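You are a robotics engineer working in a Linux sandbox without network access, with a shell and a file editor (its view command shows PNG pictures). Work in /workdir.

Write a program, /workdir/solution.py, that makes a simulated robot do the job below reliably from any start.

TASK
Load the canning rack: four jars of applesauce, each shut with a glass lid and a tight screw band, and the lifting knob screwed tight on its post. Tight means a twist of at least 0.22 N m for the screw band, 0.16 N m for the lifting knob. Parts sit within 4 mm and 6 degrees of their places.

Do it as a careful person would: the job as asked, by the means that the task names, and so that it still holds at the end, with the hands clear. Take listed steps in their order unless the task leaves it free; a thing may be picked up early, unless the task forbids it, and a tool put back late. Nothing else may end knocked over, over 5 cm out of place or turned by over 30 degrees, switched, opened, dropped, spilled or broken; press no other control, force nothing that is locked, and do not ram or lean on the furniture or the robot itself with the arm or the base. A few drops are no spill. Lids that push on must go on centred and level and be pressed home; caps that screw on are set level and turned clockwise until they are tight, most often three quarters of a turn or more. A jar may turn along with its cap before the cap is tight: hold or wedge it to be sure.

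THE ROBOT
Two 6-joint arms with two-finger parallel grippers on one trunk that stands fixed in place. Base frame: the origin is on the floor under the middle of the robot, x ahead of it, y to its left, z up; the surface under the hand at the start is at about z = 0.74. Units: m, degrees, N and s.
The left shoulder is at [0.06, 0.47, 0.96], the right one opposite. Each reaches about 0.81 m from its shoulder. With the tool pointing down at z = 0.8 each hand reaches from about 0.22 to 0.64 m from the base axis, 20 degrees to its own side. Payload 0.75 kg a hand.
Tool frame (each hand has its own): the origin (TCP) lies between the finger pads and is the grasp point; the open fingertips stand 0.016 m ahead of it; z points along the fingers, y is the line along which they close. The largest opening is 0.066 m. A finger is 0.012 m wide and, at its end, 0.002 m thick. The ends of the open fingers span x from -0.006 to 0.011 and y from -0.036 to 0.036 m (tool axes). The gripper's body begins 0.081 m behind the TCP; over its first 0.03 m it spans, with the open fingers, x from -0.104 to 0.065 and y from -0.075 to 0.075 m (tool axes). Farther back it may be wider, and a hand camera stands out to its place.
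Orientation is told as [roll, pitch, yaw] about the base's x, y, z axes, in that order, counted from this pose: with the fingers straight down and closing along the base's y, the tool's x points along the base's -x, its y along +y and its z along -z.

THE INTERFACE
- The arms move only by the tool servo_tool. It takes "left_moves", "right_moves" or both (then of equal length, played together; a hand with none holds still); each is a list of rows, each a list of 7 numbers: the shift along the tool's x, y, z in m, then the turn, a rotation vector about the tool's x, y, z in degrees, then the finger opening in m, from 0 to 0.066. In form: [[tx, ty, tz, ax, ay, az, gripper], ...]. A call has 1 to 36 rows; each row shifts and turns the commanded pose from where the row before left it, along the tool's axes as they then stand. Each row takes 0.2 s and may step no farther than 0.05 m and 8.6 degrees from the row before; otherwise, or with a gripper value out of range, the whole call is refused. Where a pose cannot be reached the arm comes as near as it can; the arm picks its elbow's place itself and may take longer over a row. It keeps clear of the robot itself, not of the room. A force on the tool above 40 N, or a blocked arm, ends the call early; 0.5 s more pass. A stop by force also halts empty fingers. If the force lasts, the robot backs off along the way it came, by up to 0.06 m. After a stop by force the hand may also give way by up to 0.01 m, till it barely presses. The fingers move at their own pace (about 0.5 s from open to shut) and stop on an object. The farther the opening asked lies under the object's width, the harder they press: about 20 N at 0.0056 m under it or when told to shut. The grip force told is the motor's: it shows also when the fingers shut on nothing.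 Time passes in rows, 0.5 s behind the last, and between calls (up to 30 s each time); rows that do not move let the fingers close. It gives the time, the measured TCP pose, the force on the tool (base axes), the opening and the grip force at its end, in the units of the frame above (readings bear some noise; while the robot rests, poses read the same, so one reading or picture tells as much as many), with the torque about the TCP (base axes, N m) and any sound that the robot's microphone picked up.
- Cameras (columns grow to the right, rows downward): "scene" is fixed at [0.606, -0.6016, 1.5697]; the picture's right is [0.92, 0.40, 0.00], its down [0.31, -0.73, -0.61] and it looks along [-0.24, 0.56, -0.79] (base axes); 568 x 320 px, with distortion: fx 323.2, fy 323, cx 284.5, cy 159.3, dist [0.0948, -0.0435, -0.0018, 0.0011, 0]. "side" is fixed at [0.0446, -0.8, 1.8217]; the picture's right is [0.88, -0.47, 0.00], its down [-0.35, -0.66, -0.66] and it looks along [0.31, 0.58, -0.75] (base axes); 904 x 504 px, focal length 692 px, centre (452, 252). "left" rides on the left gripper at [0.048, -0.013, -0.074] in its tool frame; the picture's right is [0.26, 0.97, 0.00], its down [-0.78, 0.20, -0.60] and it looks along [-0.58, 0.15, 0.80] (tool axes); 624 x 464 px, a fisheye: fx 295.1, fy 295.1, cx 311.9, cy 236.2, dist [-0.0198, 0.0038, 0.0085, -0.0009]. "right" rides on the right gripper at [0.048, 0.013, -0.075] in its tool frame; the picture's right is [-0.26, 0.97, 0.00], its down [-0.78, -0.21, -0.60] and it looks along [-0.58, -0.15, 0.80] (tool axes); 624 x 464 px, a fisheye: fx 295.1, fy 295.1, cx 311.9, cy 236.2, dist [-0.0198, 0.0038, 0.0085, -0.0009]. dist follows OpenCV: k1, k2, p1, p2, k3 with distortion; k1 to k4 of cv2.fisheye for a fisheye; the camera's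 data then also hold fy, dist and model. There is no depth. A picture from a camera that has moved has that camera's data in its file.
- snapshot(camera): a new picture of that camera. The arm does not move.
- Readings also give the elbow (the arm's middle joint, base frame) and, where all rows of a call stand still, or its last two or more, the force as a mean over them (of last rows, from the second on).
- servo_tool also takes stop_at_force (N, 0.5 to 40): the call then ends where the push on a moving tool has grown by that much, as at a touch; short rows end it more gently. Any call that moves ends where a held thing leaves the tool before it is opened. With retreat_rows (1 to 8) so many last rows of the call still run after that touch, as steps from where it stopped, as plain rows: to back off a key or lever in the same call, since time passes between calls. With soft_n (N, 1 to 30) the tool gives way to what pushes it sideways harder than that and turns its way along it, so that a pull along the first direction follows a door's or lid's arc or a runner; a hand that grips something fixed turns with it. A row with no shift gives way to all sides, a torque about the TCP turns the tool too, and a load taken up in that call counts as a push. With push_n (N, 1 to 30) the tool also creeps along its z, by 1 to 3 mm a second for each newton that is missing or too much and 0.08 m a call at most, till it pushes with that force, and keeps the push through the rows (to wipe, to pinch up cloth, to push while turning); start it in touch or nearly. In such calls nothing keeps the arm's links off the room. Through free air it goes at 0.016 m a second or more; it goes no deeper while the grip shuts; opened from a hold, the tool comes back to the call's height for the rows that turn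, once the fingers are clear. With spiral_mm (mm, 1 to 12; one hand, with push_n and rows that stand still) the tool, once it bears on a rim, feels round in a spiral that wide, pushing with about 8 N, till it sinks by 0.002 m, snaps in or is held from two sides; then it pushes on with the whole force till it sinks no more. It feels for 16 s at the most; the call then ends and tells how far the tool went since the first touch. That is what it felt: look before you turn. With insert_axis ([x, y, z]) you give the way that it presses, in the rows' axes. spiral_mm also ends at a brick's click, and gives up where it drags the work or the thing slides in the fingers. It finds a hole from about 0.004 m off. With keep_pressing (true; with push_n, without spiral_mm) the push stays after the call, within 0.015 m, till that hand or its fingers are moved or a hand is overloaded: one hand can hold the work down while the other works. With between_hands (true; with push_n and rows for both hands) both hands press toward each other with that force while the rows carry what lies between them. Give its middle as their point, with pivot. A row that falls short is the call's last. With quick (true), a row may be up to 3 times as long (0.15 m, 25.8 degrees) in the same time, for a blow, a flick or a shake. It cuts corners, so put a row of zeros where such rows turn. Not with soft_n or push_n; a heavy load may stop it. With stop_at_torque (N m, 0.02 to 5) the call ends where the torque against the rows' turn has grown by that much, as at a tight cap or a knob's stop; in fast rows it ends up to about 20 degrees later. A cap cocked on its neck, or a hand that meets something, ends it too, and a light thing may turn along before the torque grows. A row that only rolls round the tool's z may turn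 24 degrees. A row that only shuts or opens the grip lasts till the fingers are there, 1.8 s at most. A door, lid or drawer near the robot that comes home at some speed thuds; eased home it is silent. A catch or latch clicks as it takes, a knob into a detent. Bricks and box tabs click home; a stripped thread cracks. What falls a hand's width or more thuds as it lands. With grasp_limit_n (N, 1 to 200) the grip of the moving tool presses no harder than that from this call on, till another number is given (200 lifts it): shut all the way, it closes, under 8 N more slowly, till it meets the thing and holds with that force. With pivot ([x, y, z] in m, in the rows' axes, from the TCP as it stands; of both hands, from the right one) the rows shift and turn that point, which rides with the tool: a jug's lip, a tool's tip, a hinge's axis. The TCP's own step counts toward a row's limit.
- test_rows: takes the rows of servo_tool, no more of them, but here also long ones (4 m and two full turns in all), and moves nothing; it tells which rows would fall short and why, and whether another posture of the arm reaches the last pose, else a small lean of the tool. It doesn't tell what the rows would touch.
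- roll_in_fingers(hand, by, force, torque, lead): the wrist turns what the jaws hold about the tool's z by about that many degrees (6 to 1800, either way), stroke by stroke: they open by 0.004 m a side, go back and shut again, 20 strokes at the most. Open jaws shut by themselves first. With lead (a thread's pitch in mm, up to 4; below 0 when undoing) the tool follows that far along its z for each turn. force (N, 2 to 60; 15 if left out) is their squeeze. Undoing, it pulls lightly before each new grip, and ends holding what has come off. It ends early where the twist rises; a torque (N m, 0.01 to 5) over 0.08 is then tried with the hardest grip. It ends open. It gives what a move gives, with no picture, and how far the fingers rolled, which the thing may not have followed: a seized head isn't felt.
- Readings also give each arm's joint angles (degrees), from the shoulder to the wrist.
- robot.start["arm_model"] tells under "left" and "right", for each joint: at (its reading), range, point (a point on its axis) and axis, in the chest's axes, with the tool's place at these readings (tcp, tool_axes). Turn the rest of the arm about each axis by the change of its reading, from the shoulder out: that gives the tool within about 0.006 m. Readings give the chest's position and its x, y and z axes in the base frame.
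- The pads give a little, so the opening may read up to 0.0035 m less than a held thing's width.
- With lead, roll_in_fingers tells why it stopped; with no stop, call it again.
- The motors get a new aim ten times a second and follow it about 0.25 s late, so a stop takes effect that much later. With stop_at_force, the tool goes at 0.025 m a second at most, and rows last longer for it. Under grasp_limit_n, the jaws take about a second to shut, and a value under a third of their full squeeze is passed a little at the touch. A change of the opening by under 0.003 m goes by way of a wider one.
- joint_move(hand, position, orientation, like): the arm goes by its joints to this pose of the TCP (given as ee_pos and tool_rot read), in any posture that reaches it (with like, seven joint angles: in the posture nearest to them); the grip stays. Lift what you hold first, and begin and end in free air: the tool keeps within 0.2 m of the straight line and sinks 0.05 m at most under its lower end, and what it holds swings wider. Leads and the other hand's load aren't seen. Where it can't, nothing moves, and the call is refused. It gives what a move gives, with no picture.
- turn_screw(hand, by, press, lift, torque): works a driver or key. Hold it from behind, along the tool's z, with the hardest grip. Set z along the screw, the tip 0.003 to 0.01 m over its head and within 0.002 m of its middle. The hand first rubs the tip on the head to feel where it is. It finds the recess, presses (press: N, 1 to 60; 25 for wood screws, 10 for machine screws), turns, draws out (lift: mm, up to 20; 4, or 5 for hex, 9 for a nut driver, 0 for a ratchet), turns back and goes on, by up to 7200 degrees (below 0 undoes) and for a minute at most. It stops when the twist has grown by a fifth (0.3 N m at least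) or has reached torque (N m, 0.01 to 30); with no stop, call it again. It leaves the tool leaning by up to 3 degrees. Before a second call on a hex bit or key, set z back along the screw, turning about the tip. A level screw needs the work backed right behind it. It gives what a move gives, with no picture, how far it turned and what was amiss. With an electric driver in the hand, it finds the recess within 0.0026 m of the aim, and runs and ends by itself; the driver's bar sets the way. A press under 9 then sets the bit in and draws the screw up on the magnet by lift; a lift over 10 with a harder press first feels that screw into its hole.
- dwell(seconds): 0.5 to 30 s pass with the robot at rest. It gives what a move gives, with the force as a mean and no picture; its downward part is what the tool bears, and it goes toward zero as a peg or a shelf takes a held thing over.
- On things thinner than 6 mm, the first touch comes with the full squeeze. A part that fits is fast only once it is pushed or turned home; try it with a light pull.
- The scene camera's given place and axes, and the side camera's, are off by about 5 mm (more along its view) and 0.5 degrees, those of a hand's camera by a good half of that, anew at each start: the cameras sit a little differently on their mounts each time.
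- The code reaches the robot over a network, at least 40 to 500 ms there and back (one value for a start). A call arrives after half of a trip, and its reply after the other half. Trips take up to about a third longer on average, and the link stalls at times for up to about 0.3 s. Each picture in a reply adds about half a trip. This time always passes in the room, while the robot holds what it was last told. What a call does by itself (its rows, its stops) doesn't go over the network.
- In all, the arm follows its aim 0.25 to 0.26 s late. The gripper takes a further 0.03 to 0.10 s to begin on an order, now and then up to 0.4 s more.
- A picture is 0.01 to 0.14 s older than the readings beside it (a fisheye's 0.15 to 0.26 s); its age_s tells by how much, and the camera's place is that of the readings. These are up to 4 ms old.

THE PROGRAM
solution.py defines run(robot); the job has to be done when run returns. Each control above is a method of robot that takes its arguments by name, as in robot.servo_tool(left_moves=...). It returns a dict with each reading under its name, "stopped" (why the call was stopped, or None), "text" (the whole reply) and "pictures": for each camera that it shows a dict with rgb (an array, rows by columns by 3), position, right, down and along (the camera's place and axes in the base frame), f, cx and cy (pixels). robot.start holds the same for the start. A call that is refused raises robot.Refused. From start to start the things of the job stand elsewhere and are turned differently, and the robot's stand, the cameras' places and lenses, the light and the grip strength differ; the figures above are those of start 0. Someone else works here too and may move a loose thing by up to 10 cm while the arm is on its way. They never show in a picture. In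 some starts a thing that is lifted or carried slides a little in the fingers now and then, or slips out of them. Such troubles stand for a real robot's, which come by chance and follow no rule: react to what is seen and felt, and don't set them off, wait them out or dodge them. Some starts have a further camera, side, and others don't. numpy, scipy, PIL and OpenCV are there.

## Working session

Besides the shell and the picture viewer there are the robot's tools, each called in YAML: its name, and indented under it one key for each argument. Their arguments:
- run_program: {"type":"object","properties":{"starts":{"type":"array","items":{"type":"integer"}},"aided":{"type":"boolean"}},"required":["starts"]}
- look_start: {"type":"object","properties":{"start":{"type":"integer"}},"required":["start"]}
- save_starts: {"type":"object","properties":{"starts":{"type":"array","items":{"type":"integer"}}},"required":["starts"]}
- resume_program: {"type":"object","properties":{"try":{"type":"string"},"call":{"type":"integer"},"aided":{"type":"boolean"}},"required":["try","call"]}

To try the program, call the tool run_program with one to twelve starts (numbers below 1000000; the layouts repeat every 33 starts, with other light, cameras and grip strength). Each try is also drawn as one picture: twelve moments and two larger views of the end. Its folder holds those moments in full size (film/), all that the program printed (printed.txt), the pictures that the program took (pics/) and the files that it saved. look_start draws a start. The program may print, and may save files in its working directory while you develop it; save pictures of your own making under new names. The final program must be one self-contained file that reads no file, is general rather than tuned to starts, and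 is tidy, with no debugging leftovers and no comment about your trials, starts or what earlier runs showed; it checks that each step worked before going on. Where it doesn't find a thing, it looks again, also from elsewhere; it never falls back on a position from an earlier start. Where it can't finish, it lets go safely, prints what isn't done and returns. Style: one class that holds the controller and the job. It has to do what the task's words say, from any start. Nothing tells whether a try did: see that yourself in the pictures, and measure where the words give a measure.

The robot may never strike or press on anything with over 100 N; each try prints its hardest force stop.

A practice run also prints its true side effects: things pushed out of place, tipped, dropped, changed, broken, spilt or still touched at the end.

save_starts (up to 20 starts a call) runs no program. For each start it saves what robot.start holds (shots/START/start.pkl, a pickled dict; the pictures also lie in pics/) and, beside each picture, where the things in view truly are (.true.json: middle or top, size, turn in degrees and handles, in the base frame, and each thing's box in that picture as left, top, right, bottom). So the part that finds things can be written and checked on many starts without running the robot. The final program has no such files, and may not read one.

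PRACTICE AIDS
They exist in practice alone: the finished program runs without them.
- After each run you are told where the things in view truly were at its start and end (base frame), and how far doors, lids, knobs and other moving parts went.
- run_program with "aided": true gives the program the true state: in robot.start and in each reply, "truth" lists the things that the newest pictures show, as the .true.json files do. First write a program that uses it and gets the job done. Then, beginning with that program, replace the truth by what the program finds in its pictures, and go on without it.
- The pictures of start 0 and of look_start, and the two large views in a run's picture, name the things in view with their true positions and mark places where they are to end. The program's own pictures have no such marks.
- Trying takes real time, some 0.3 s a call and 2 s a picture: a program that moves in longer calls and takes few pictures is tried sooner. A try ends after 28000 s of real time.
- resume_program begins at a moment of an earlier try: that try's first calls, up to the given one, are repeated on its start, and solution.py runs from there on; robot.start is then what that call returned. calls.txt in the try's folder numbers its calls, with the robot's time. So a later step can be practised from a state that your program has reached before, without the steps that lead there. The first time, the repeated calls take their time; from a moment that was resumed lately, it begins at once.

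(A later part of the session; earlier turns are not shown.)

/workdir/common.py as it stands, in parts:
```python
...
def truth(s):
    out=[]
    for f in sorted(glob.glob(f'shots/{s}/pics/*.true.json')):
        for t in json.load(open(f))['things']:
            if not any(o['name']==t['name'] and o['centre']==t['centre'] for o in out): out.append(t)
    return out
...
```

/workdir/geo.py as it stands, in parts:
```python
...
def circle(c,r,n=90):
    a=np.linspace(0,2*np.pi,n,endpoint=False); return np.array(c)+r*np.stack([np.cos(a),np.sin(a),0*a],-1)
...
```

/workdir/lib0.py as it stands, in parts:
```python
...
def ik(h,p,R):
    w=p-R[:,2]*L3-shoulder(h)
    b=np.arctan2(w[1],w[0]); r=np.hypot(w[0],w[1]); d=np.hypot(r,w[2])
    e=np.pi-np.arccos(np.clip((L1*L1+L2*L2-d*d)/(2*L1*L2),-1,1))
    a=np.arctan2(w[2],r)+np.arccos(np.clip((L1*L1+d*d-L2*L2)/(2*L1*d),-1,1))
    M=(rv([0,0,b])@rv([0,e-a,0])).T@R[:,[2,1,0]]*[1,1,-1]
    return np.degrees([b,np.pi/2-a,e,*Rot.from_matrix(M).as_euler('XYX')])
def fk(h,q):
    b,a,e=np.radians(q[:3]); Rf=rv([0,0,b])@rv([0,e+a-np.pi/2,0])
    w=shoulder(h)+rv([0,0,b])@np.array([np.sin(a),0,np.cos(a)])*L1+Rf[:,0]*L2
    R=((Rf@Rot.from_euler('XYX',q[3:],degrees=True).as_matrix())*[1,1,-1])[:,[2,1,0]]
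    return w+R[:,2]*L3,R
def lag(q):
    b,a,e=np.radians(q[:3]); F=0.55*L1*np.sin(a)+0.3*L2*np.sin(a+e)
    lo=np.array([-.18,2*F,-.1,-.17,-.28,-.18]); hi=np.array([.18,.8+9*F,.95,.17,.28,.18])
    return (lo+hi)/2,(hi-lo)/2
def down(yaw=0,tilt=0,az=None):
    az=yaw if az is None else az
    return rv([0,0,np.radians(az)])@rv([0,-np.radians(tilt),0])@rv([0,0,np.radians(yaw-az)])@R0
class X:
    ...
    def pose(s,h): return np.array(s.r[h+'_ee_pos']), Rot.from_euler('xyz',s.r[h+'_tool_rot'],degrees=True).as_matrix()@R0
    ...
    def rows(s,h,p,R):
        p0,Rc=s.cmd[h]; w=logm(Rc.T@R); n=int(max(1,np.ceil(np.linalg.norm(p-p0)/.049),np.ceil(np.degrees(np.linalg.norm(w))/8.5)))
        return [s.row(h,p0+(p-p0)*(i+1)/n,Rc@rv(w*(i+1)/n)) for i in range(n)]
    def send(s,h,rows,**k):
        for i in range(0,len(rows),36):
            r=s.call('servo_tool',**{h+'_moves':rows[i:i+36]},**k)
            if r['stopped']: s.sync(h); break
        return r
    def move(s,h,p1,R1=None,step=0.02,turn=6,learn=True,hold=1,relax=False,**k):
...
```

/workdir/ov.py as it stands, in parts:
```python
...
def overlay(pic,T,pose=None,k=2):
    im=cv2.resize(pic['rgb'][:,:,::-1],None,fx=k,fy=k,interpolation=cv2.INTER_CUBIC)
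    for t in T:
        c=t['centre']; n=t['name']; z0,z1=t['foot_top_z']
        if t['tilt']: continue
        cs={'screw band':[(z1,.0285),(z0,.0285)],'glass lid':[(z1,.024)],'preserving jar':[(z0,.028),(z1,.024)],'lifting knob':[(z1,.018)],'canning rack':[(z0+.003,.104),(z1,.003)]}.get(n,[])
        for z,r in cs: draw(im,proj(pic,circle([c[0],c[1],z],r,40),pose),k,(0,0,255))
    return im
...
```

```bash
cd /workdir && ls && cat lib0.py
```

```text
an1.py
an2.py
common.py
exp1.py
exp2.py
exp3.py
exp4.py
geo.py
lib0.py
ov.py
pics
runs
shots
solution.py
start0
v
import numpy as np, pickle, time, os, sys
from scipy.spatial.transform import Rotation as Rot
np.set_printoptions(suppress=True,linewidth=200,precision=4)
R0=np.diag([-1.,1,-1]); L1,L2,L3=0.3059,0.300,0.1997
Z=np.array([0,0,1.])
def rv(v): return Rot.from_rotvec(v).as_matrix()
def logm(R): return Rot.from_matrix(R).as_rotvec()
def shoulder(h): return np.array([0.06,0.47 if h=='left' else -0.47,0.9602])
def ik(h,p,R):
    w=p-R[:,2]*L3-shoulder(h)
    b=np.arctan2(w[1],w[0]); r=np.hypot(w[0],w[1]); d=np.hypot(r,w[2])
    e=np.pi-np.arccos(np.clip((L1*L1+L2*L2-d*d)/(2*L1*L2),-1,1))
    a=np.arctan2(w[2],r)+np.arccos(np.clip((L1*L1+d*d-L2*L2)/(2*L1*d),-1,1))
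    M=(rv([0,0,b])@rv([0,e-a,0])).T@R[:,[2,1,0]]*[1,1,-1]
    return np.degrees([b,np.pi/2-a,e,*Rot.from_matrix(M).as_euler('XYX')])
def fk(h,q):
    b,a,e=np.radians(q[:3]); Rf=rv([0,0,b])@rv([0,e+a-np.pi/2,0])
    w=shoulder(h)+rv([0,0,b])@np.array([np.sin(a),0,np.cos(a)])*L1+Rf[:,0]*L2
    R=((Rf@Rot.from_euler('XYX',q[3:],degrees=True).as_matrix())*[1,1,-1])[:,[2,1,0]]
    return w+R[:,2]*L3,R
def lag(q):
    b,a,e=np.radians(q[:3]); F=0.55*L1*np.sin(a)+0.3*L2*np.sin(a+e)
    lo=np.array([-.18,2*F,-.1,-.17,-.28,-.18]); hi=np.array([.18,.8+9*F,.95,.17,.28,.18])
    return (lo+hi)/2,(hi-lo)/2
def down(yaw=0,tilt=0,az=None):
    az=yaw if az is None else az
    return rv([0,0,np.radians(az)])@rv([0,-np.radians(tilt),0])@rv([0,0,np.radians(yaw-az)])@R0
class X:
    def __init__(s,robot):
        s.robot=robot; s.r=robot.start; s.log=[]; s.T=robot.start.get('truth')
        s.cmd={};s.bias={};s.play={};s.grip={}
        for h in('left','right'):
            s.sync(h); s.grip[h]=0.066 if s.r[h+'_finger_force']<2 else 0.0
    def sync(s,h):
        q=s.q(h); s.cmd[h]=fk(h,q-lag(q)[0]); s.bias[h]=np.zeros(6); s.play[h]=np.zeros(6)
    def pose(s,h): return np.array(s.r[h+'_ee_pos']), Rot.from_euler('xyz',s.r[h+'_tool_rot'],degrees=True).as_matrix()@R0
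    def q(s,h): return ik(h,*s.pose(h))
    def call(s,name,**k):
        r=getattr(s.robot,name)(**k); s.r=r
        if r.get('truth'): s.T=r['truth']
        s.log.append(dict(kind=name,args=k,r=r))
        if r['stopped']: print('  STOP',r['stopped'])
        return r
    def snap(s,c,tag=''):
        r=s.robot.snapshot(camera=c); s.log.append(dict(kind='snap',cam=c,tag=tag,pic=r['pictures'][c],r=s.r,truth=r.get('truth')))
        if r.get('truth'): s.T=r['truth']
        return r['pictures'][c]
    def thing(s,name,near):
        c=[t for t in s.T if t['name']==name]
        return min(c,key=lambda t:np.linalg.norm(np.array(t['centre'])[:len(near)]-near)) if c else None
    def at(s,name,near): return np.array(s.thing(name,near)['centre'])
    def row(s,h,p,R):
        p0,Rc=s.cmd[h]; s.cmd[h]=(p,R)
        return [*map(float,Rc.T@(p-p0)),*map(float,np.degrees(logm(Rc.T@R))),float(s.grip[h])]
    def rows(s,h,p,R):
        p0,Rc=s.cmd[h]; w=logm(Rc.T@R); n=int(max(1,np.ceil(np.linalg.norm(p-p0)/.049),np.ceil(np.degrees(np.linalg.norm(w))/8.5)))
        return [s.row(h,p0+(p-p0)*(i+1)/n,Rc@rv(w*(i+1)/n)) for i in range(n)]
    def send(s,h,rows,**k):
        for i in range(0,len(rows),36):
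            r=s.call('servo_tool',**{h+'_moves':rows[i:i+36]},**k)
            if r['stopped']: s.sync(h); break
        return r
    def move(s,h,p1,R1=None,step=0.02,turn=6,learn=True,hold=1,relax=False,**k):
        p0,Ra=s.pose(h); p1=np.array(p1,float); R1=Ra if R1 is None else R1; w=logm(Ra.T@R1)
        n=int(max(1,np.ceil(np.linalg.norm(p1-p0)/step),np.ceil(np.degrees(np.linalg.norm(w))/turn)))
        u=[(i+1)/n for i in range(n)]
        if n>1 or np.linalg.norm(p1-p0)>0.004: u=u[:-1]+[1-.4/n,1-.12/n,1]
        qp=s.q(h); rows=[]; run=np.zeros(6)
        for t in u:
            q=ik(h,p0+(p1-p0)*t,Ra@rv(w*t)); dq=q-qp; qp=q
            run=np.where(run*dq>0,run+dq,dq)
            s.play[h]=np.clip(s.play[h]+dq/0.06,-1,1); mid,half=lag(q)
            rows+=s.rows(h,*fk(h,q-mid-s.bias[h]+s.play[h]*half))
        rows+=[[0,0,0,0,0,0,s.grip[h]]]*hold
        r=s.send(h,rows,**k)
        if learn and not r['stopped']:
            s.bias[h]+=(s.q(h)-q)*np.where(abs(run)>0.15,0.8,0.5)
        return r
    def goto(s,h,p,R=None,tol=0.001,n=4,**k):
        R=s.pose(h)[1] if R is None else R; es=[]
        for i in range(n):
            s.move(h,p,R,**k); e=s.pose(h)[0]-p; es.append(round(np.linalg.norm(e)*1000,1))
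            if np.linalg.norm(e)<tol: break
        s.log.append(dict(kind='goto',es=es))
        return es
    def jaw(s,h,w,**k):
        s.grip[h]=w; return s.call('servo_tool',**{h+'_moves':[[0,0,0,0,0,0,w]]*2},**k)
    def show(s,h,tag,*things):
        r=s.r; print(tag,r[h+'_ee_pos'],r[h+'_tool_rot'],'F',r[h+'_contact_force'],'T',r[h+'_wrist_torque'][2],'w',r[h+'_grip_width'],r[h+'_finger_force'],*[(t['centre'],t['yaw'],t['tilt']) if t else None for t in (s.thing(n,s.pose(h)[0]) for n in things)])
    def extra(s):
        print('   |',' ; '.join(l for l in s.r['text'].split('\n') if not l.startswith(('left_','right_','chest','time')) and 'joints allow' not in l))
    def save(s): pickle.dump(s.log,open('log.pkl','wb'))
def run(robot):
    x=X(robot)
    try: main(x)
    finally: x.save()
```

```bash
cd /workdir && cat geo.py common.py && cat exp3.py exp4.py && ls runs
```

```text
import numpy as np, cv2
from scipy.spatial.transform import Rotation as Rot
from scipy.optimize import least_squares
from scipy.ndimage import map_coordinates
R0=np.diag([-1.,1,-1])
def rv(v): return Rot.from_rotvec(v).as_matrix()
def campose(pic):
    R=np.array([pic['right'],pic['down'],pic['along']],float).T
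    u,_,vt=np.linalg.svd(R); return np.array(pic['position'],float),u@vt
def proj_c(pic,X):
    x,y,z=X[...,0],X[...,1],X[...,2]
    if pic.get('model')=='fisheye':
        r=np.hypot(x,y)+1e-12; th=np.arctan2(r,z); k=pic['dist']; t2=th*th
        s=th*(1+t2*(k[0]+t2*(k[1]+t2*(k[2]+t2*k[3]))))/r
        a,b=x*s,y*s
    else:
        a,b=x/z,y/z
        if 'dist' in pic:
            k1,k2,p1,p2,k3=pic['dist']; r2=a*a+b*b; s=1+r2*(k1+r2*(k2+r2*k3))
            a,b=a*s+2*p1*a*b+p2*(r2+2*a*a), b*s+p1*(r2+2*b*b)+2*p2*a*b
    return np.stack([pic['f']*a+pic['cx'],pic.get('fy',pic['f'])*b+pic['cy']],-1)
def proj(pic,P,pose=None):
    c,R=pose if pose is not None else campose(pic)
    return proj_c(pic,(np.asarray(P)-c)@R)
def ray_c(pic,uv):
    uv=np.asarray(uv,float); a=(uv[...,0]-pic['cx'])/pic['f']; b=(uv[...,1]-pic['cy'])/pic.get('fy',pic['f'])
    d=np.hypot(a,b)+1e-12; th=d.copy(); k=pic['dist']
    for _ in range(8):
        t2=th*th; th=d/(1+t2*(k[0]+t2*(k[1]+t2*(k[2]+t2*k[3]))))
    return np.stack([a/d*np.sin(th),b/d*np.sin(th),np.cos(th)],-1)
def circle(c,r,n=90):
    a=np.linspace(0,2*np.pi,n,endpoint=False); return np.array(c)+r*np.stack([np.cos(a),np.sin(a),0*a],-1)
def draw(im,uv,k,col,off=(0,0)):
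    for p in uv: cv2.circle(im,(int(round((p[0]-off[0]+.5)*k-.5)),int(round((p[1]-off[1]+.5)*k-.5))),1,col,-1)
def ik(h,p,R,L1=0.3059,L2=0.300,L3=0.1997):
    sg=1 if h=='left' else -1
    w=p-R[:,2]*L3-np.array([0.06,0.47*sg,0.9602])
    b=np.arctan2(w[1],w[0]); r=np.hypot(w[0],w[1]); d=np.hypot(r,w[2])
    e=np.pi-np.arccos(np.clip((L1*L1+L2*L2-d*d)/(2*L1*L2),-1,1))
    a=np.arctan2(w[2],r)+np.arccos(np.clip((L1*L1+d*d-L2*L2)/(2*L1*d),-1,1))
    Rf=rv([0,0,b])@rv([0,e-a,0])
    M=Rf.T@R[:,[2,1,0]]*[1,1,-1]
    q=Rot.from_matrix(M).as_euler('XYX')
    return np.degrees([b,np.pi/2-a,e,*q])
def rpose(r,h): return np.array(r[h+'_ee_pos']), Rot.from_euler('xyz',r[h+'_tool_rot'],degrees=True).as_matrix()@R0
import json,glob,pickle,numpy as np,cv2
def truth(s):
    out=[]
    for f in sorted(glob.glob(f'shots/{s}/pics/*.true.json')):
        for t in json.load(open(f))['things']:
            if not any(o['name']==t['name'] and o['centre']==t['centre'] for o in out): out.append(t)
    return out
def start(s): return pickle.load(open(f'shots/{s}/start.pkl','rb'))
def main(x):
    h='left'; J='preserving jar'; Ld='glass lid'; B='screw band'
    x.snap('side')
    z=[0,0,0,0,0,0,0]
    def sh(tag):
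        r=x.r; b=x.thing(B,[.455,.16]); j=x.thing(J,[.455,.16]); k=x.thing('canning rack',[.5,.1])
        print(tag,r['left_ee_pos'][2],r['left_tool_rot'],r['left_contact_force'],'T',r['left_wrist_torque'][2],'b',b['centre'][2],b['yaw'],b['tilt'],'j',j['yaw'],'rel',(j['yaw']-b['yaw'])%360,k['centre'][:2],k['yaw'])
    for k,P in enumerate((15,20,25,30,30)):
        x.call('servo_tool',left_moves=[z]*5,push_n=P,grasp_limit_n=40); sh('push'); 
        if k==0: x.extra()
        for i in range(5):
            x.call('servo_tool',left_moves=[[0,0,0.0,0,0,10,0]]*3,push_n=P); sh(f'P{P}')
        if k==0: x.extra()
        x.call('servo_tool',left_moves=[z]*8,push_n=2); sh('ease')
        x.call('servo_tool',left_moves=[[0,0,0,0,0,0,0.066]]*3+[[0,0,0,0,0,-15,0.066]]*10+[z]*3); sh('regrip')
def main(x):
    for h,p in (('right',[0.38,-0.08,0.9]),('left',[0.4,0.25,0.9])):
        x.move(h,np.array(p)+[0,0,0.04],down()); x.move(h,p,down())
        qc=ik(h,*x.cmd[h]); out=[]
        for j,st in ((0,.1),(4,.15),(3,.15),(2,.25),(5,.2)):
            q0=x.q(h); o=[]
            for s in [1]*6+[-1]*8+[1]*2+[3,-3,3,-3,2,-2]:
                qc[j]+=s*st; x.send(h,[x.row(h,*fk(h,qc)),[0,0,0,0,0,0,.066]]); o.append(x.q(h)-q0)
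            o=np.array(o); print(h,'J',j+1,st,np.round(o[:,j],2).tolist(),'others',np.round(np.ptp(o,axis=0),2))
        x.move(h,[0.3,0.4*np.sign(p[1]),1.0],down())
002_start1
004_start0
005_start0
005_start1
006_start13
007_start119
007_start2
007_start40
008_start27
009_start27
010_start27
011_start27
012_start1
```

View /workdir/start0/pics/000_side.png

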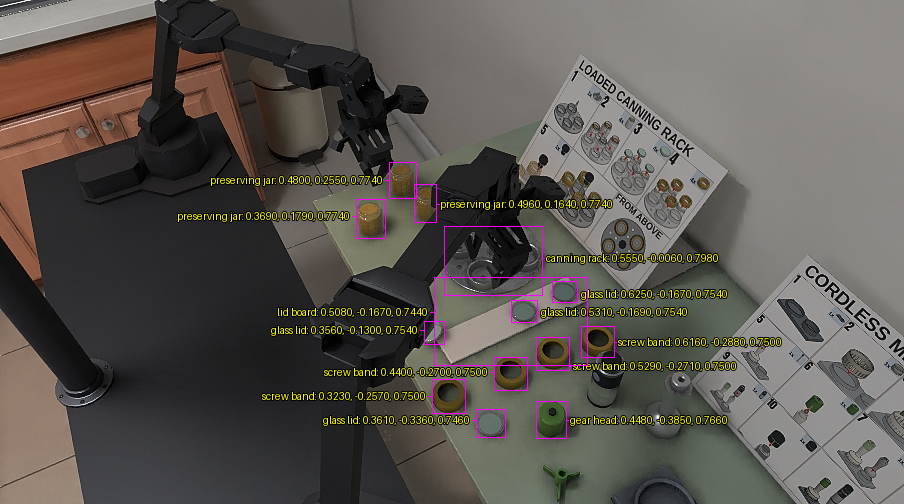

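```bash
cd /workdir && cat > lay.py <<'E'
from common import *
import numpy as np, cv2
W=[]
for s in range(33):
    im=np.full((330,400,3),255,np.uint8); k=330
    def P(x,y): return (int(200-y*k),int(320-x*k+0))
    for sy in(.47,-.47):
        cv2.circle(im,P(.06,sy),int(.57*k),(200,200,200),1); cv2.circle(im,P(.06,sy),int(.70*k),(230,230,230),1)
    for t in truth(s):
        n=t['name']; c=t['centre']
        col={'canning rack':(0,0,0),'preserving jar':(0,120,255),'glass lid':(200,150,0),'screw band':(0,180,180),'lifting knob':(255,0,255)}.get(n,(0,160,0))
        r={'canning rack':.104,'preserving jar':.028,'glass lid':.024,'screw band':.0285,'lifting knob':.018}.get(n,.01)
        cv2.circle(im,P(c[0],c[1]),int(r*k),col,-1 if n!='canning rack' else 1)
        if n=='canning rack':
            cv2.line(im,P(c[0]-.24,.6),P(c[0]-.24,-.6),(150,150,255),1)
    cv2.putText(im,str(s),(5,20),0,.7,(0,0,0),2); cv2.rectangle(im,(0,0),(399,329),(0,0,0))
    W.append(im[:270])
W+= [W[0]*0+255]*2
cv2.imwrite('v/lay.png',np.vstack([np.hstack(W[i:i+5]) for i in range(0,35,5)]))
print([t for t in truth(0)])
E
python lay.py
```

```text
[{'name': 'canning rack', 'centre': [0.555, -0.006, 0.798], 'size': [0.208, 0.208, 0.117], 'yaw': -89.0, 'tilt': 0, 'foot_top_z': [0.74, 0.857], 'box': [166, 151, 289, 284]}, {'name': 'preserving jar', 'centre': [0.496, 0.164, 0.774], 'size': [0.056, 0.056, 0.068], 'yaw': 93.0, 'tilt': 0, 'foot_top_z': [0.74, 0.808], 'box': [321, 190, 368, 251]}, {'name': 'glass lid', 'centre': [0.356, -0.13, 0.754], 'size': [0.048, 0.048, 0.013], 'yaw': 86.0, 'tilt': 27, 'foot_top_z': [0.732, 0.775], 'box': [100, 50, 153, 104]}, {'name': 'preserving jar', 'centre': [0.48, 0.255, 0.774], 'size': [0.056, 0.056, 0.068], 'yaw': -150.0, 'tilt': 0, 'foot_top_z': [0.74, 0.808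], 'box': [386, 191, 432, 240]}, {'name': 'glass lid', 'centre': [0.361, -0.336, 0.746], 'size': [0.048, 0.048, 0.013], 'yaw': 152.0, 'tilt': 0, 'foot_top_z': [0.74, 0.753], 'box': [0, 56, 42, 112]}, {'name': 'preserving jar', 'centre': [0.593, 0.189, 0.774], 'size': [0.056, 0.056, 0.068], 'yaw': -144.0, 'tilt': 0, 'foot_top_z': [0.74, 0.808], 'box': [322, 249, 363, 302]}, {'name': 'glass lid', 'centre': [0.531, -0.169, 0.754], 'size': [0.048, 0.048, 0.013], 'yaw': -123.0, 'tilt': 0, 'foot_top_z': [0.748, 0.761]}, {'name': 'preserving jar', 'centre': [0.369, 0.179, 0.774], 'size': [0.056, 0.056, 0.068], 'yaw': -113.0, 'tilt': 0, 'foot_top_z': [0.74, 0.808], 'box': [358, 98, 421, 163]}, {'name': 'glass lid', 'centre': [0.625, -0.167, 0.754], 'size': [0.048, 0.048, 0.013], 'yaw': 90.0, 'tilt': 0, 'foot_top_z': [0.748, 0.761]}, {'name': 'screw band', 'centre': [0.323, -0.257, 0.75], 'size': [0.057, 0.057, 0.021], 'yaw': -94.0, 'tilt': 0, 'foot_top_z': [0.74, 0.761], 'box': [21, 16, 88, 92]}, {'name': 'screw band', 'centre': [0.44, -0.27, 0.75], 'size': [0.057, 0.057, 0.021], 'yaw': 87.0, 'tilt': 0, 'foot_top_z': [0.74, 0.761], 'box': [33, 109, 78, 162]}, {'name': 'screw band', 'centre': [0.529, -0.271, 0.75], 'size': [0.057, 0.057, 0.021], 'yaw': -31.0, 'tilt': 0, 'foot_top_z': [0.74, 0.761], 'box': [48, 166, 83, 197]}, {'name': 'screw band', 'centre': [0.616, -0.288, 0.75], 'size': [0.057, 0.057, 0.021], 'yaw': -93.0, 'tilt': 0, 'foot_top_z': [0.74, 0.761]}, {'name': 'lifting knob', 'centre': [0.367, -0.038, 0.757], 'size': [0.036, 0.036, 0.034], 'yaw': 3.0, 'tilt': 0, 'foot_top_z': [0.74, 0.774], 'box': [171, 71, 213, 111]}, {'name': 'lid board', 'centre': [0.508, -0.167, 0.744], 'size': [0.07, 0.3, 0.008], 'yaw': 90.0, 'tilt': 0, 'foot_top_z': [0.74, 0.748], 'box': [66,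 59, 153, 190]}, {'name': 'gear head', 'centre': [0.448, -0.385, 0.766], 'size': [0.044, 0.044, 0.052], 'yaw': -90.0, 'tilt': 0, 'foot_top_z': [0.74, 0.792], 'box': [-15, 119, 27, 167]}]
```

View /workdir/v/lay.png

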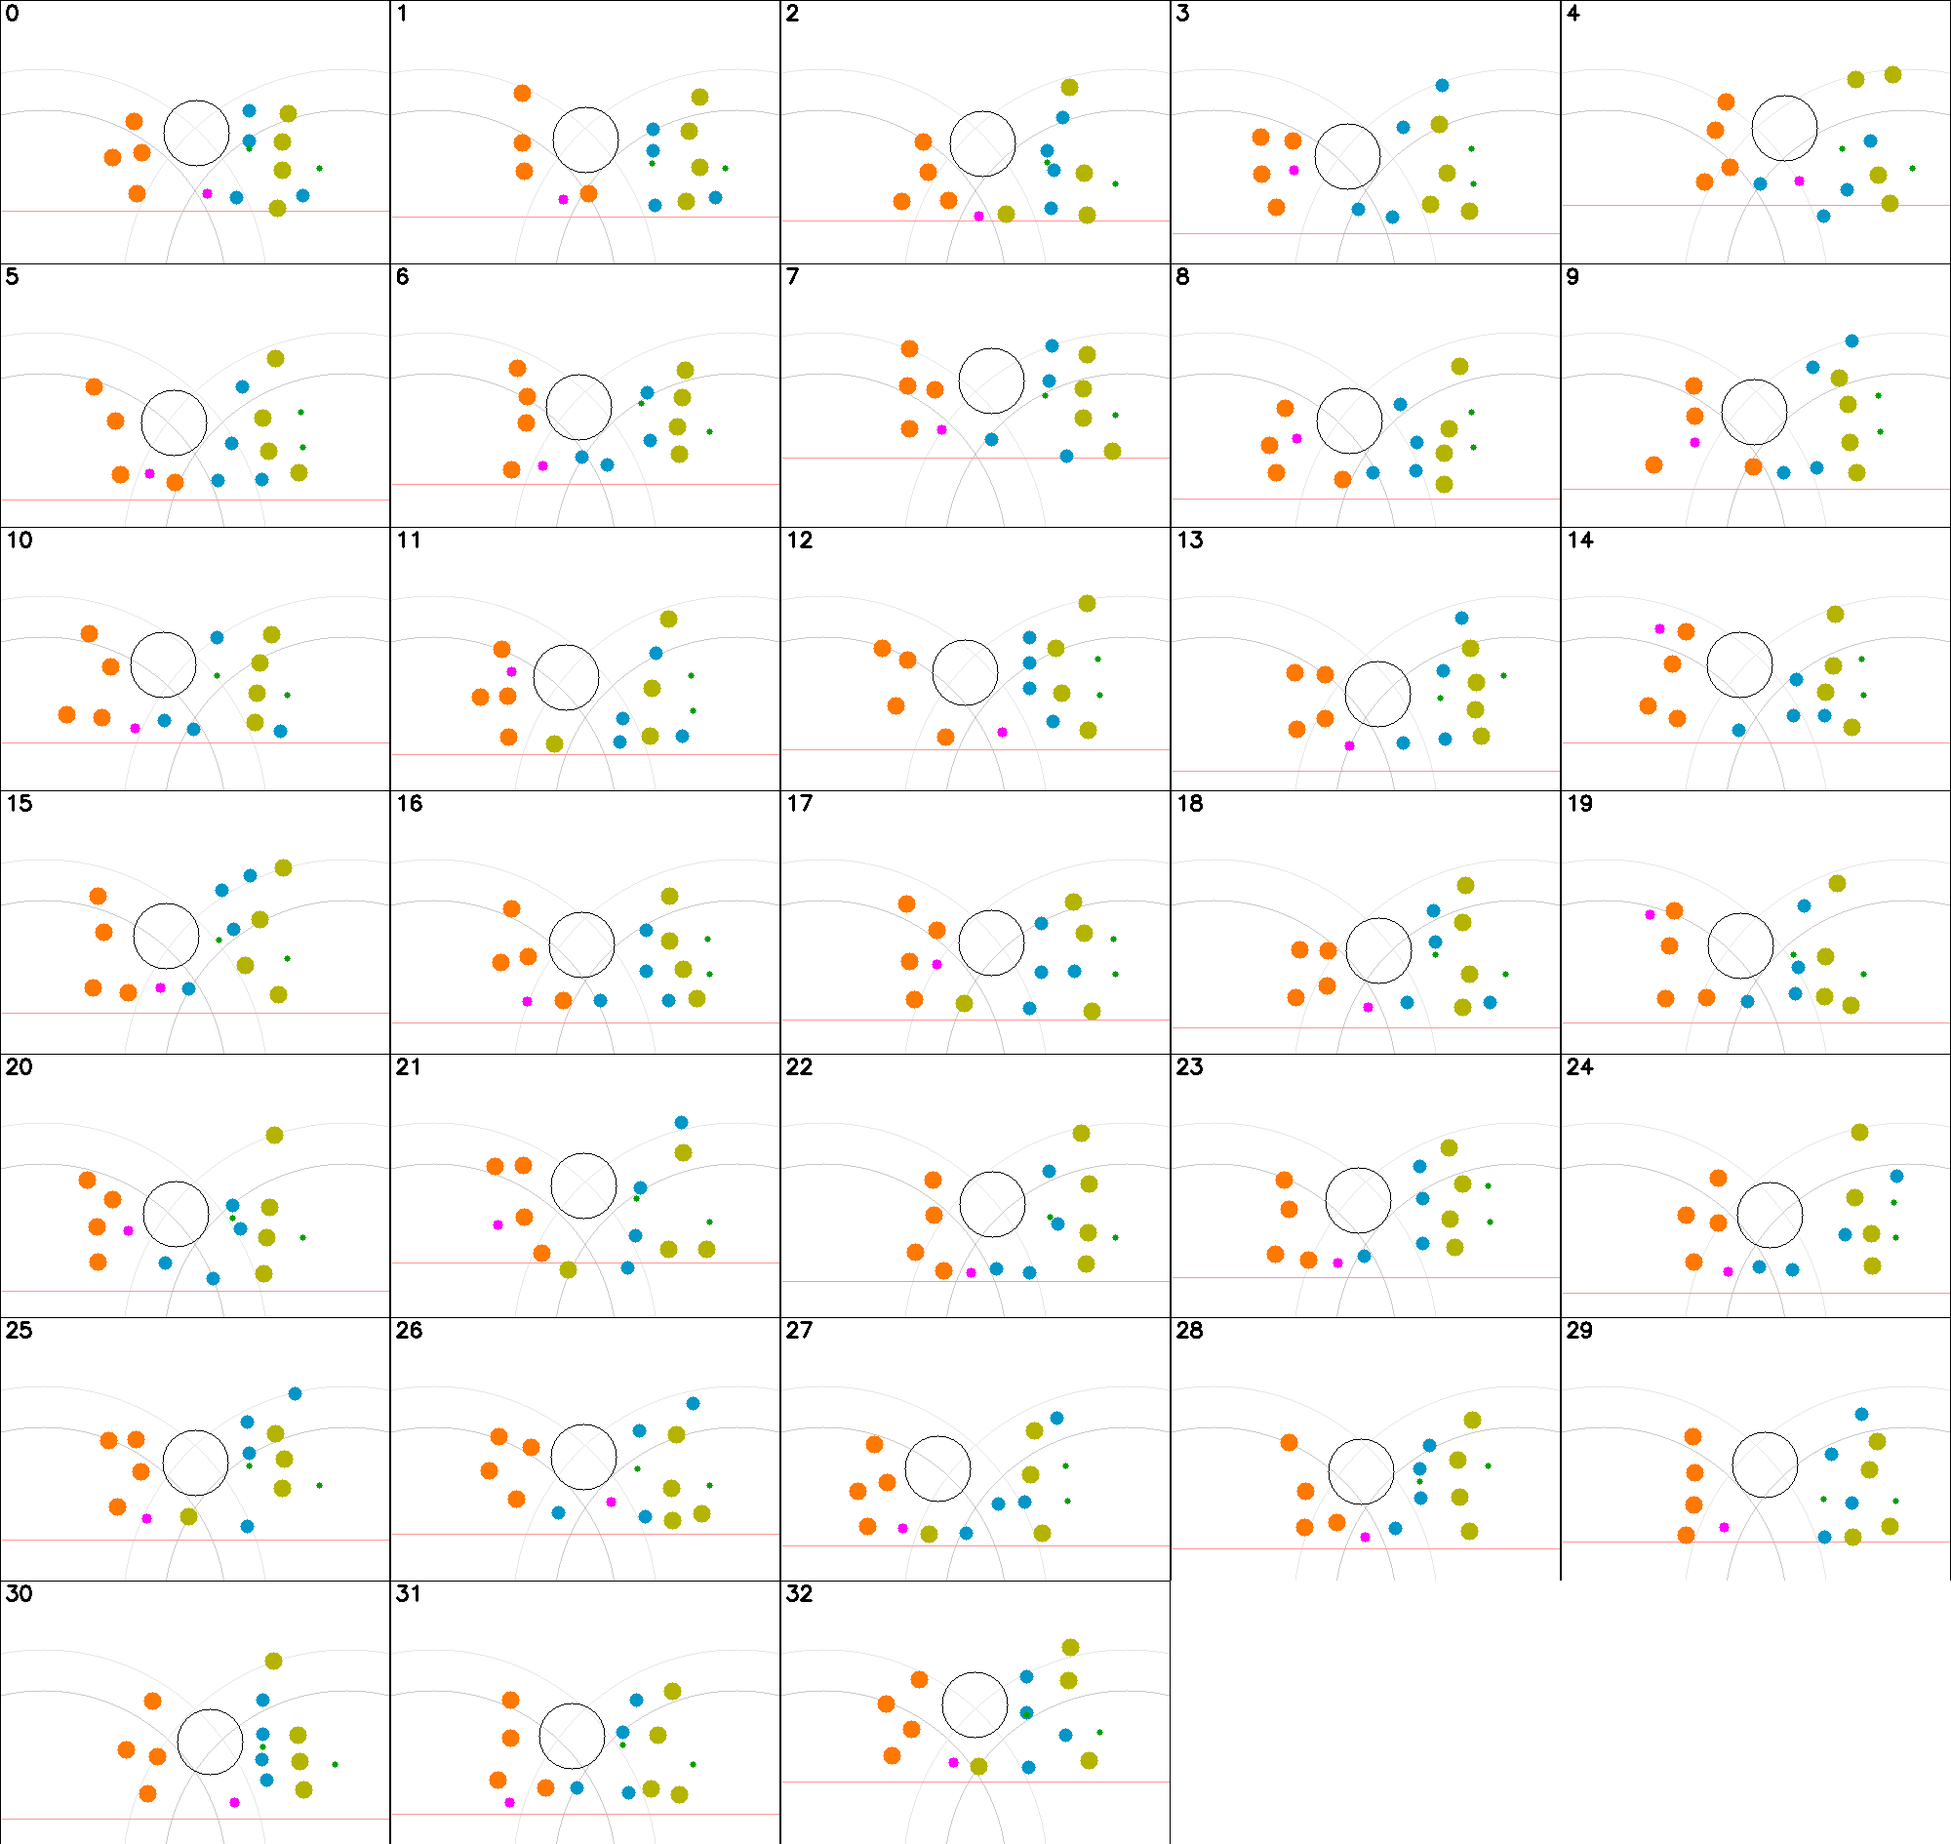

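```bash
cd /workdir && cat > lib1.py <<'E'
def path(s,h,qs,learn=False,hold=1,**k):
    qp=s.q(h); rows=[]
    for q in qs:
        dq=q-qp; qp=q
        s.play[h]=np.clip(s.play[h]+dq/0.06,-1,1); mid,half=lag(q)
        rows+=s.rows(h,*fk(h,q-mid-s.bias[h]+s.play[h]*half))
    rows+=[[0,0,0,0,0,0,s.grip[h]]]*hold
    r=s.send(h,rows,**k)
    if learn and not r['stopped']: s.bias[h]+=(s.q(h)-q)*learn
    return r
def settle(s,h,p,R,tol=0.0005,n=4,rise=0.012,gain=(1,.7,.6,.5,.5,.5,.5,.5),prof=(0,0,.3,.6,.85,1),dm=(.5,.8,.8,1,1,1)):
    p=np.array(p,float); q1=ik(h,p,R); d=ik(h,p+Z*rise,R)-q1
    d=np.where(abs(d)>.05,np.sign(d),1)*np.maximum(abs(d),dm); es=[]
    for i in range(n):
        s.path(h,[q1+d*(1-u) for u in prof],learn=gain[i]); e=s.pose(h)[0]-p; es.append(np.round(e*1000,1))
        if np.hypot(*e[:2])<tol and abs(e[2])<.002: break
    return es
X.path=path; X.settle=settle
E
cat > exp5.py <<'E'
def main(x):
    for h,p,R in (('right',[0.38,-0.05,0.88],down(50)),('right',[0.45,-0.25,0.86],down(30)),('right',[0.68,-0.2,0.88],down(24,40)),('left',[0.45,0.2,0.9],down(-35)),('left',[0.6,0.08,0.92],down(-35,40))):
        p=np.array(p)
        x.move(h,p+[0,0,0.04],R,step=.04,turn=8); x.move(h,p+[0,0,0.01],R)
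        for name,k in (('A',{}),('B',dict(prof=(0,0,.5,1))),('C',dict(prof=(0,0,.2,.4,.6,.75,.87,.95,1)))):
            es=x.settle(h,p,R,tol=0,n=5,**k); print(h,name,*['%.1f/%.1f'%(np.hypot(*e[:2]),e[2]) for e in es],end=' | ')
            e=[]
            for dz in (.004,.008,.012):
                x.path(h,[ik(h,p-Z*(dz-.002),R),ik(h,p-Z*dz,R)]); e.append(np.round((x.pose(h)[0]-p)*1000,1))
            print(*e)
            p=p+[.002,.0015,0]
        if p[0]>.6: x.move(h,[0.35,0.4*(1 if h=='left' else -1),1.0],down(),step=.04)
E
cat lib0.py lib1.py exp5.py > solution.py
```

```text
(no output)
```

run_program:
  starts: [1]
  aided: true

```text
start 1: the program ran to its end; ended at 222 s after 133 calls; force stops 0; side effects: blender leaflet is still touched; picture: runs/013_start1/film.png
truly, at the start (base frame, m): canning rack middle [0.534, -0.001, 0.798], turned -90.0 degrees; preserving jar middle [0.525, 0.194, 0.774], turned 85.0 degrees; glass lid middle [0.355, -0.405, 0.746], turned -174.0 degrees; preserving jar middle [0.368, -0.01, 0.774], turned 177.0 degrees; glass lid middle [0.333, -0.218, 0.754], turned -96.0 degrees; preserving jar middle [0.437, 0.19, 0.774], turned -146.0 degrees; glass lid middle [0.501, -0.212, 0.754], turned 82.0 degrees; preserving jar middle [0.681, 0.195, 0.774], turned -171.0 degrees; glass lid middle [0.568, -0.212, 0.754], turned -111.0 degrees; screw band middle [0.345, -0.315, 0.75], turned 112.0 degrees; screw band middle [0.45, -0.357, 0.75], turned 31.0 degrees; screw band middle [0.668, -0.357, 0.75], turned 165.0 degrees; screw band middle [0.562, -0.323, 0.75], turned 160.0 degrees; lifting knob middle [0.349, 0.069, 0.757], turned 164.0 degrees; lid board middle [0.463, -0.207, 0.744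], turned 82.0 degrees; gear head middle [0.448, -0.435, 0.766], turned -90.0 degrees
truly, at the end (base frame, m): canning rack middle [0.534, -0.001, 0.798], turned -90.0 degrees; preserving jar middle [0.525, 0.194, 0.774], turned 85.0 degrees; glass lid middle [0.355, -0.405, 0.746], turned -174.0 degrees; preserving jar middle [0.368, -0.01, 0.774], turned 177.0 degrees; glass lid middle [0.333, -0.218, 0.754], turned -96.0 degrees; preserving jar middle [0.437, 0.19, 0.774], turned -146.0 degrees; glass lid middle [0.501, -0.212, 0.754], turned 82.0 degrees; preserving jar middle [0.681, 0.195, 0.774], turned -171.0 degrees; glass lid middle [0.568, -0.212, 0.754], turned -111.0 degrees; screw band middle [0.345, -0.315, 0.75], turned 112.0 degrees; screw band middle [0.45, -0.357, 0.75], turned 31.0 degrees; screw band middle [0.668, -0.357, 0.75], turned 165.0 degrees; screw band middle [0.562, -0.323, 0.75], turned 160.0 degrees; lifting knob middle [0.349, 0.069, 0.757], turned 164.0 degrees; leaflet middle [0.815, -0.698, 0.873], turned -92.0 degrees; blending foot middle [0.618, -0.52, 0.81], turned 90.0 degrees
right A 53.1/74.3 53.1/74.1 52.9/74.0 53.0/73.8 53.0/73.6 | [ -0.6 -53.   73.5] [ -1.5 -51.8  66.6] [ -4.2 -52.7  60.5]
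right B 54.8/61.4 54.4/61.5 54.3/61.4 54.3/61.4 54.2/61.5 | [ -5.1 -53.9  61.5] [ -2.4 -53.6  64.5] [ -0.6 -53.5  65. ]
right C 57.6/63.2 54.6/61.6 54.7/60.8 54.8/60.8 54.8/60.8 | [ -2.1 -54.9  60.9] [ -2.2 -55.7  61. ] [ -1.7 -55.9  61.1]
right A 172.6/40.7 198.5/41.0 198.3/41.1 172.7/37.6 142.8/42.6 | [-91.4 104.7  34.1] [-86.2 105.8  33.4] [-86.4 106.8  33.2]
right B 141.9/34.5 159.3/20.1 139.7/11.3 125.4/17.2 113.8/25.0 | [-96.1  19.2  39.3] [-92.   13.8  40.5] [-86.8   9.1  41.3]
right C 106.7/42.8 113.0/92.1 152.0/171.9 240.3/301.4 269.3/333.4 | [ 151.5 -223.5  334.7] [ 153.6 -222.5  332.6] [ 154.6 -222.3  331.5]
right A 138.3/307.8 258.4/245.1 301.7/119.9 264.4/85.2 316.0/80.3 | [ 112.2 -323.4   72.4] [ 113.3 -321.2   75.3] [ 112.8 -314.8   80.6]
right B 355.2/69.1 353.0/66.2 351.9/66.4 350.3/67.0 349.8/69.3 | [ 112.  -330.3   71.8] [ 111.  -330.1   68.6] [ 108.9 -332.2   66.2]
right C 342.9/69.9 344.8/69.6 162.4/127.6 253.6/192.0 381.0/143.1 | [ 132.9 -326.   120.9] [ 134.6 -325.8  121.5] [ 135.5 -325.6  121.6]
left A 0.8/-0.3 0.7/0.5 1.3/-2.0 0.2/0.1 0.2/0.2 | [ 0.  -0.6 -3.1] [ 0.   0.2 -6.8] [  0.6  -0.1 -11.2]
left B 0.4/-0.7 1.6/0.9 0.7/0.2 1.2/1.8 0.7/-1.3 | [ 0.   0.6 -4. ] [ 1.   0.3 -7.2] [  0.8  -0.1 -12.4]
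left C 0.7/0.5 0.8/-0.7 0.5/0.1 1.0/-0.1 1.2/-0.3 | [-0.4 -0.9 -3.5] [ 0.3 -1.1 -7.1] [  0.   -0.5 -11.7]
left A 1.4/-1.3 0.4/0.1 0.1/-0.3 0.7/0.3 1.0/0.2 | [ 0.6  0.3 -3.7] [ 0.6 -0.5 -6.8] [  0.8  -0.9 -11.2]
left B 1.5/1.1 0.9/-0.6 1.0/0.7 0.5/-0.2 1.9/1.0 | [ 0.5  0.3 -6.1] [ 0.7  0.4 -8.6] [  0.4   0.1 -12.3]
left C 0.5/-0.9 0.7/-0.3 1.1/0.3 0.5/-0.3 0.1/0.2 | [-0.3 -0.1 -3.8] [-0.4  0.  -9.1] [ -0.3  -0.1 -12.2]
```

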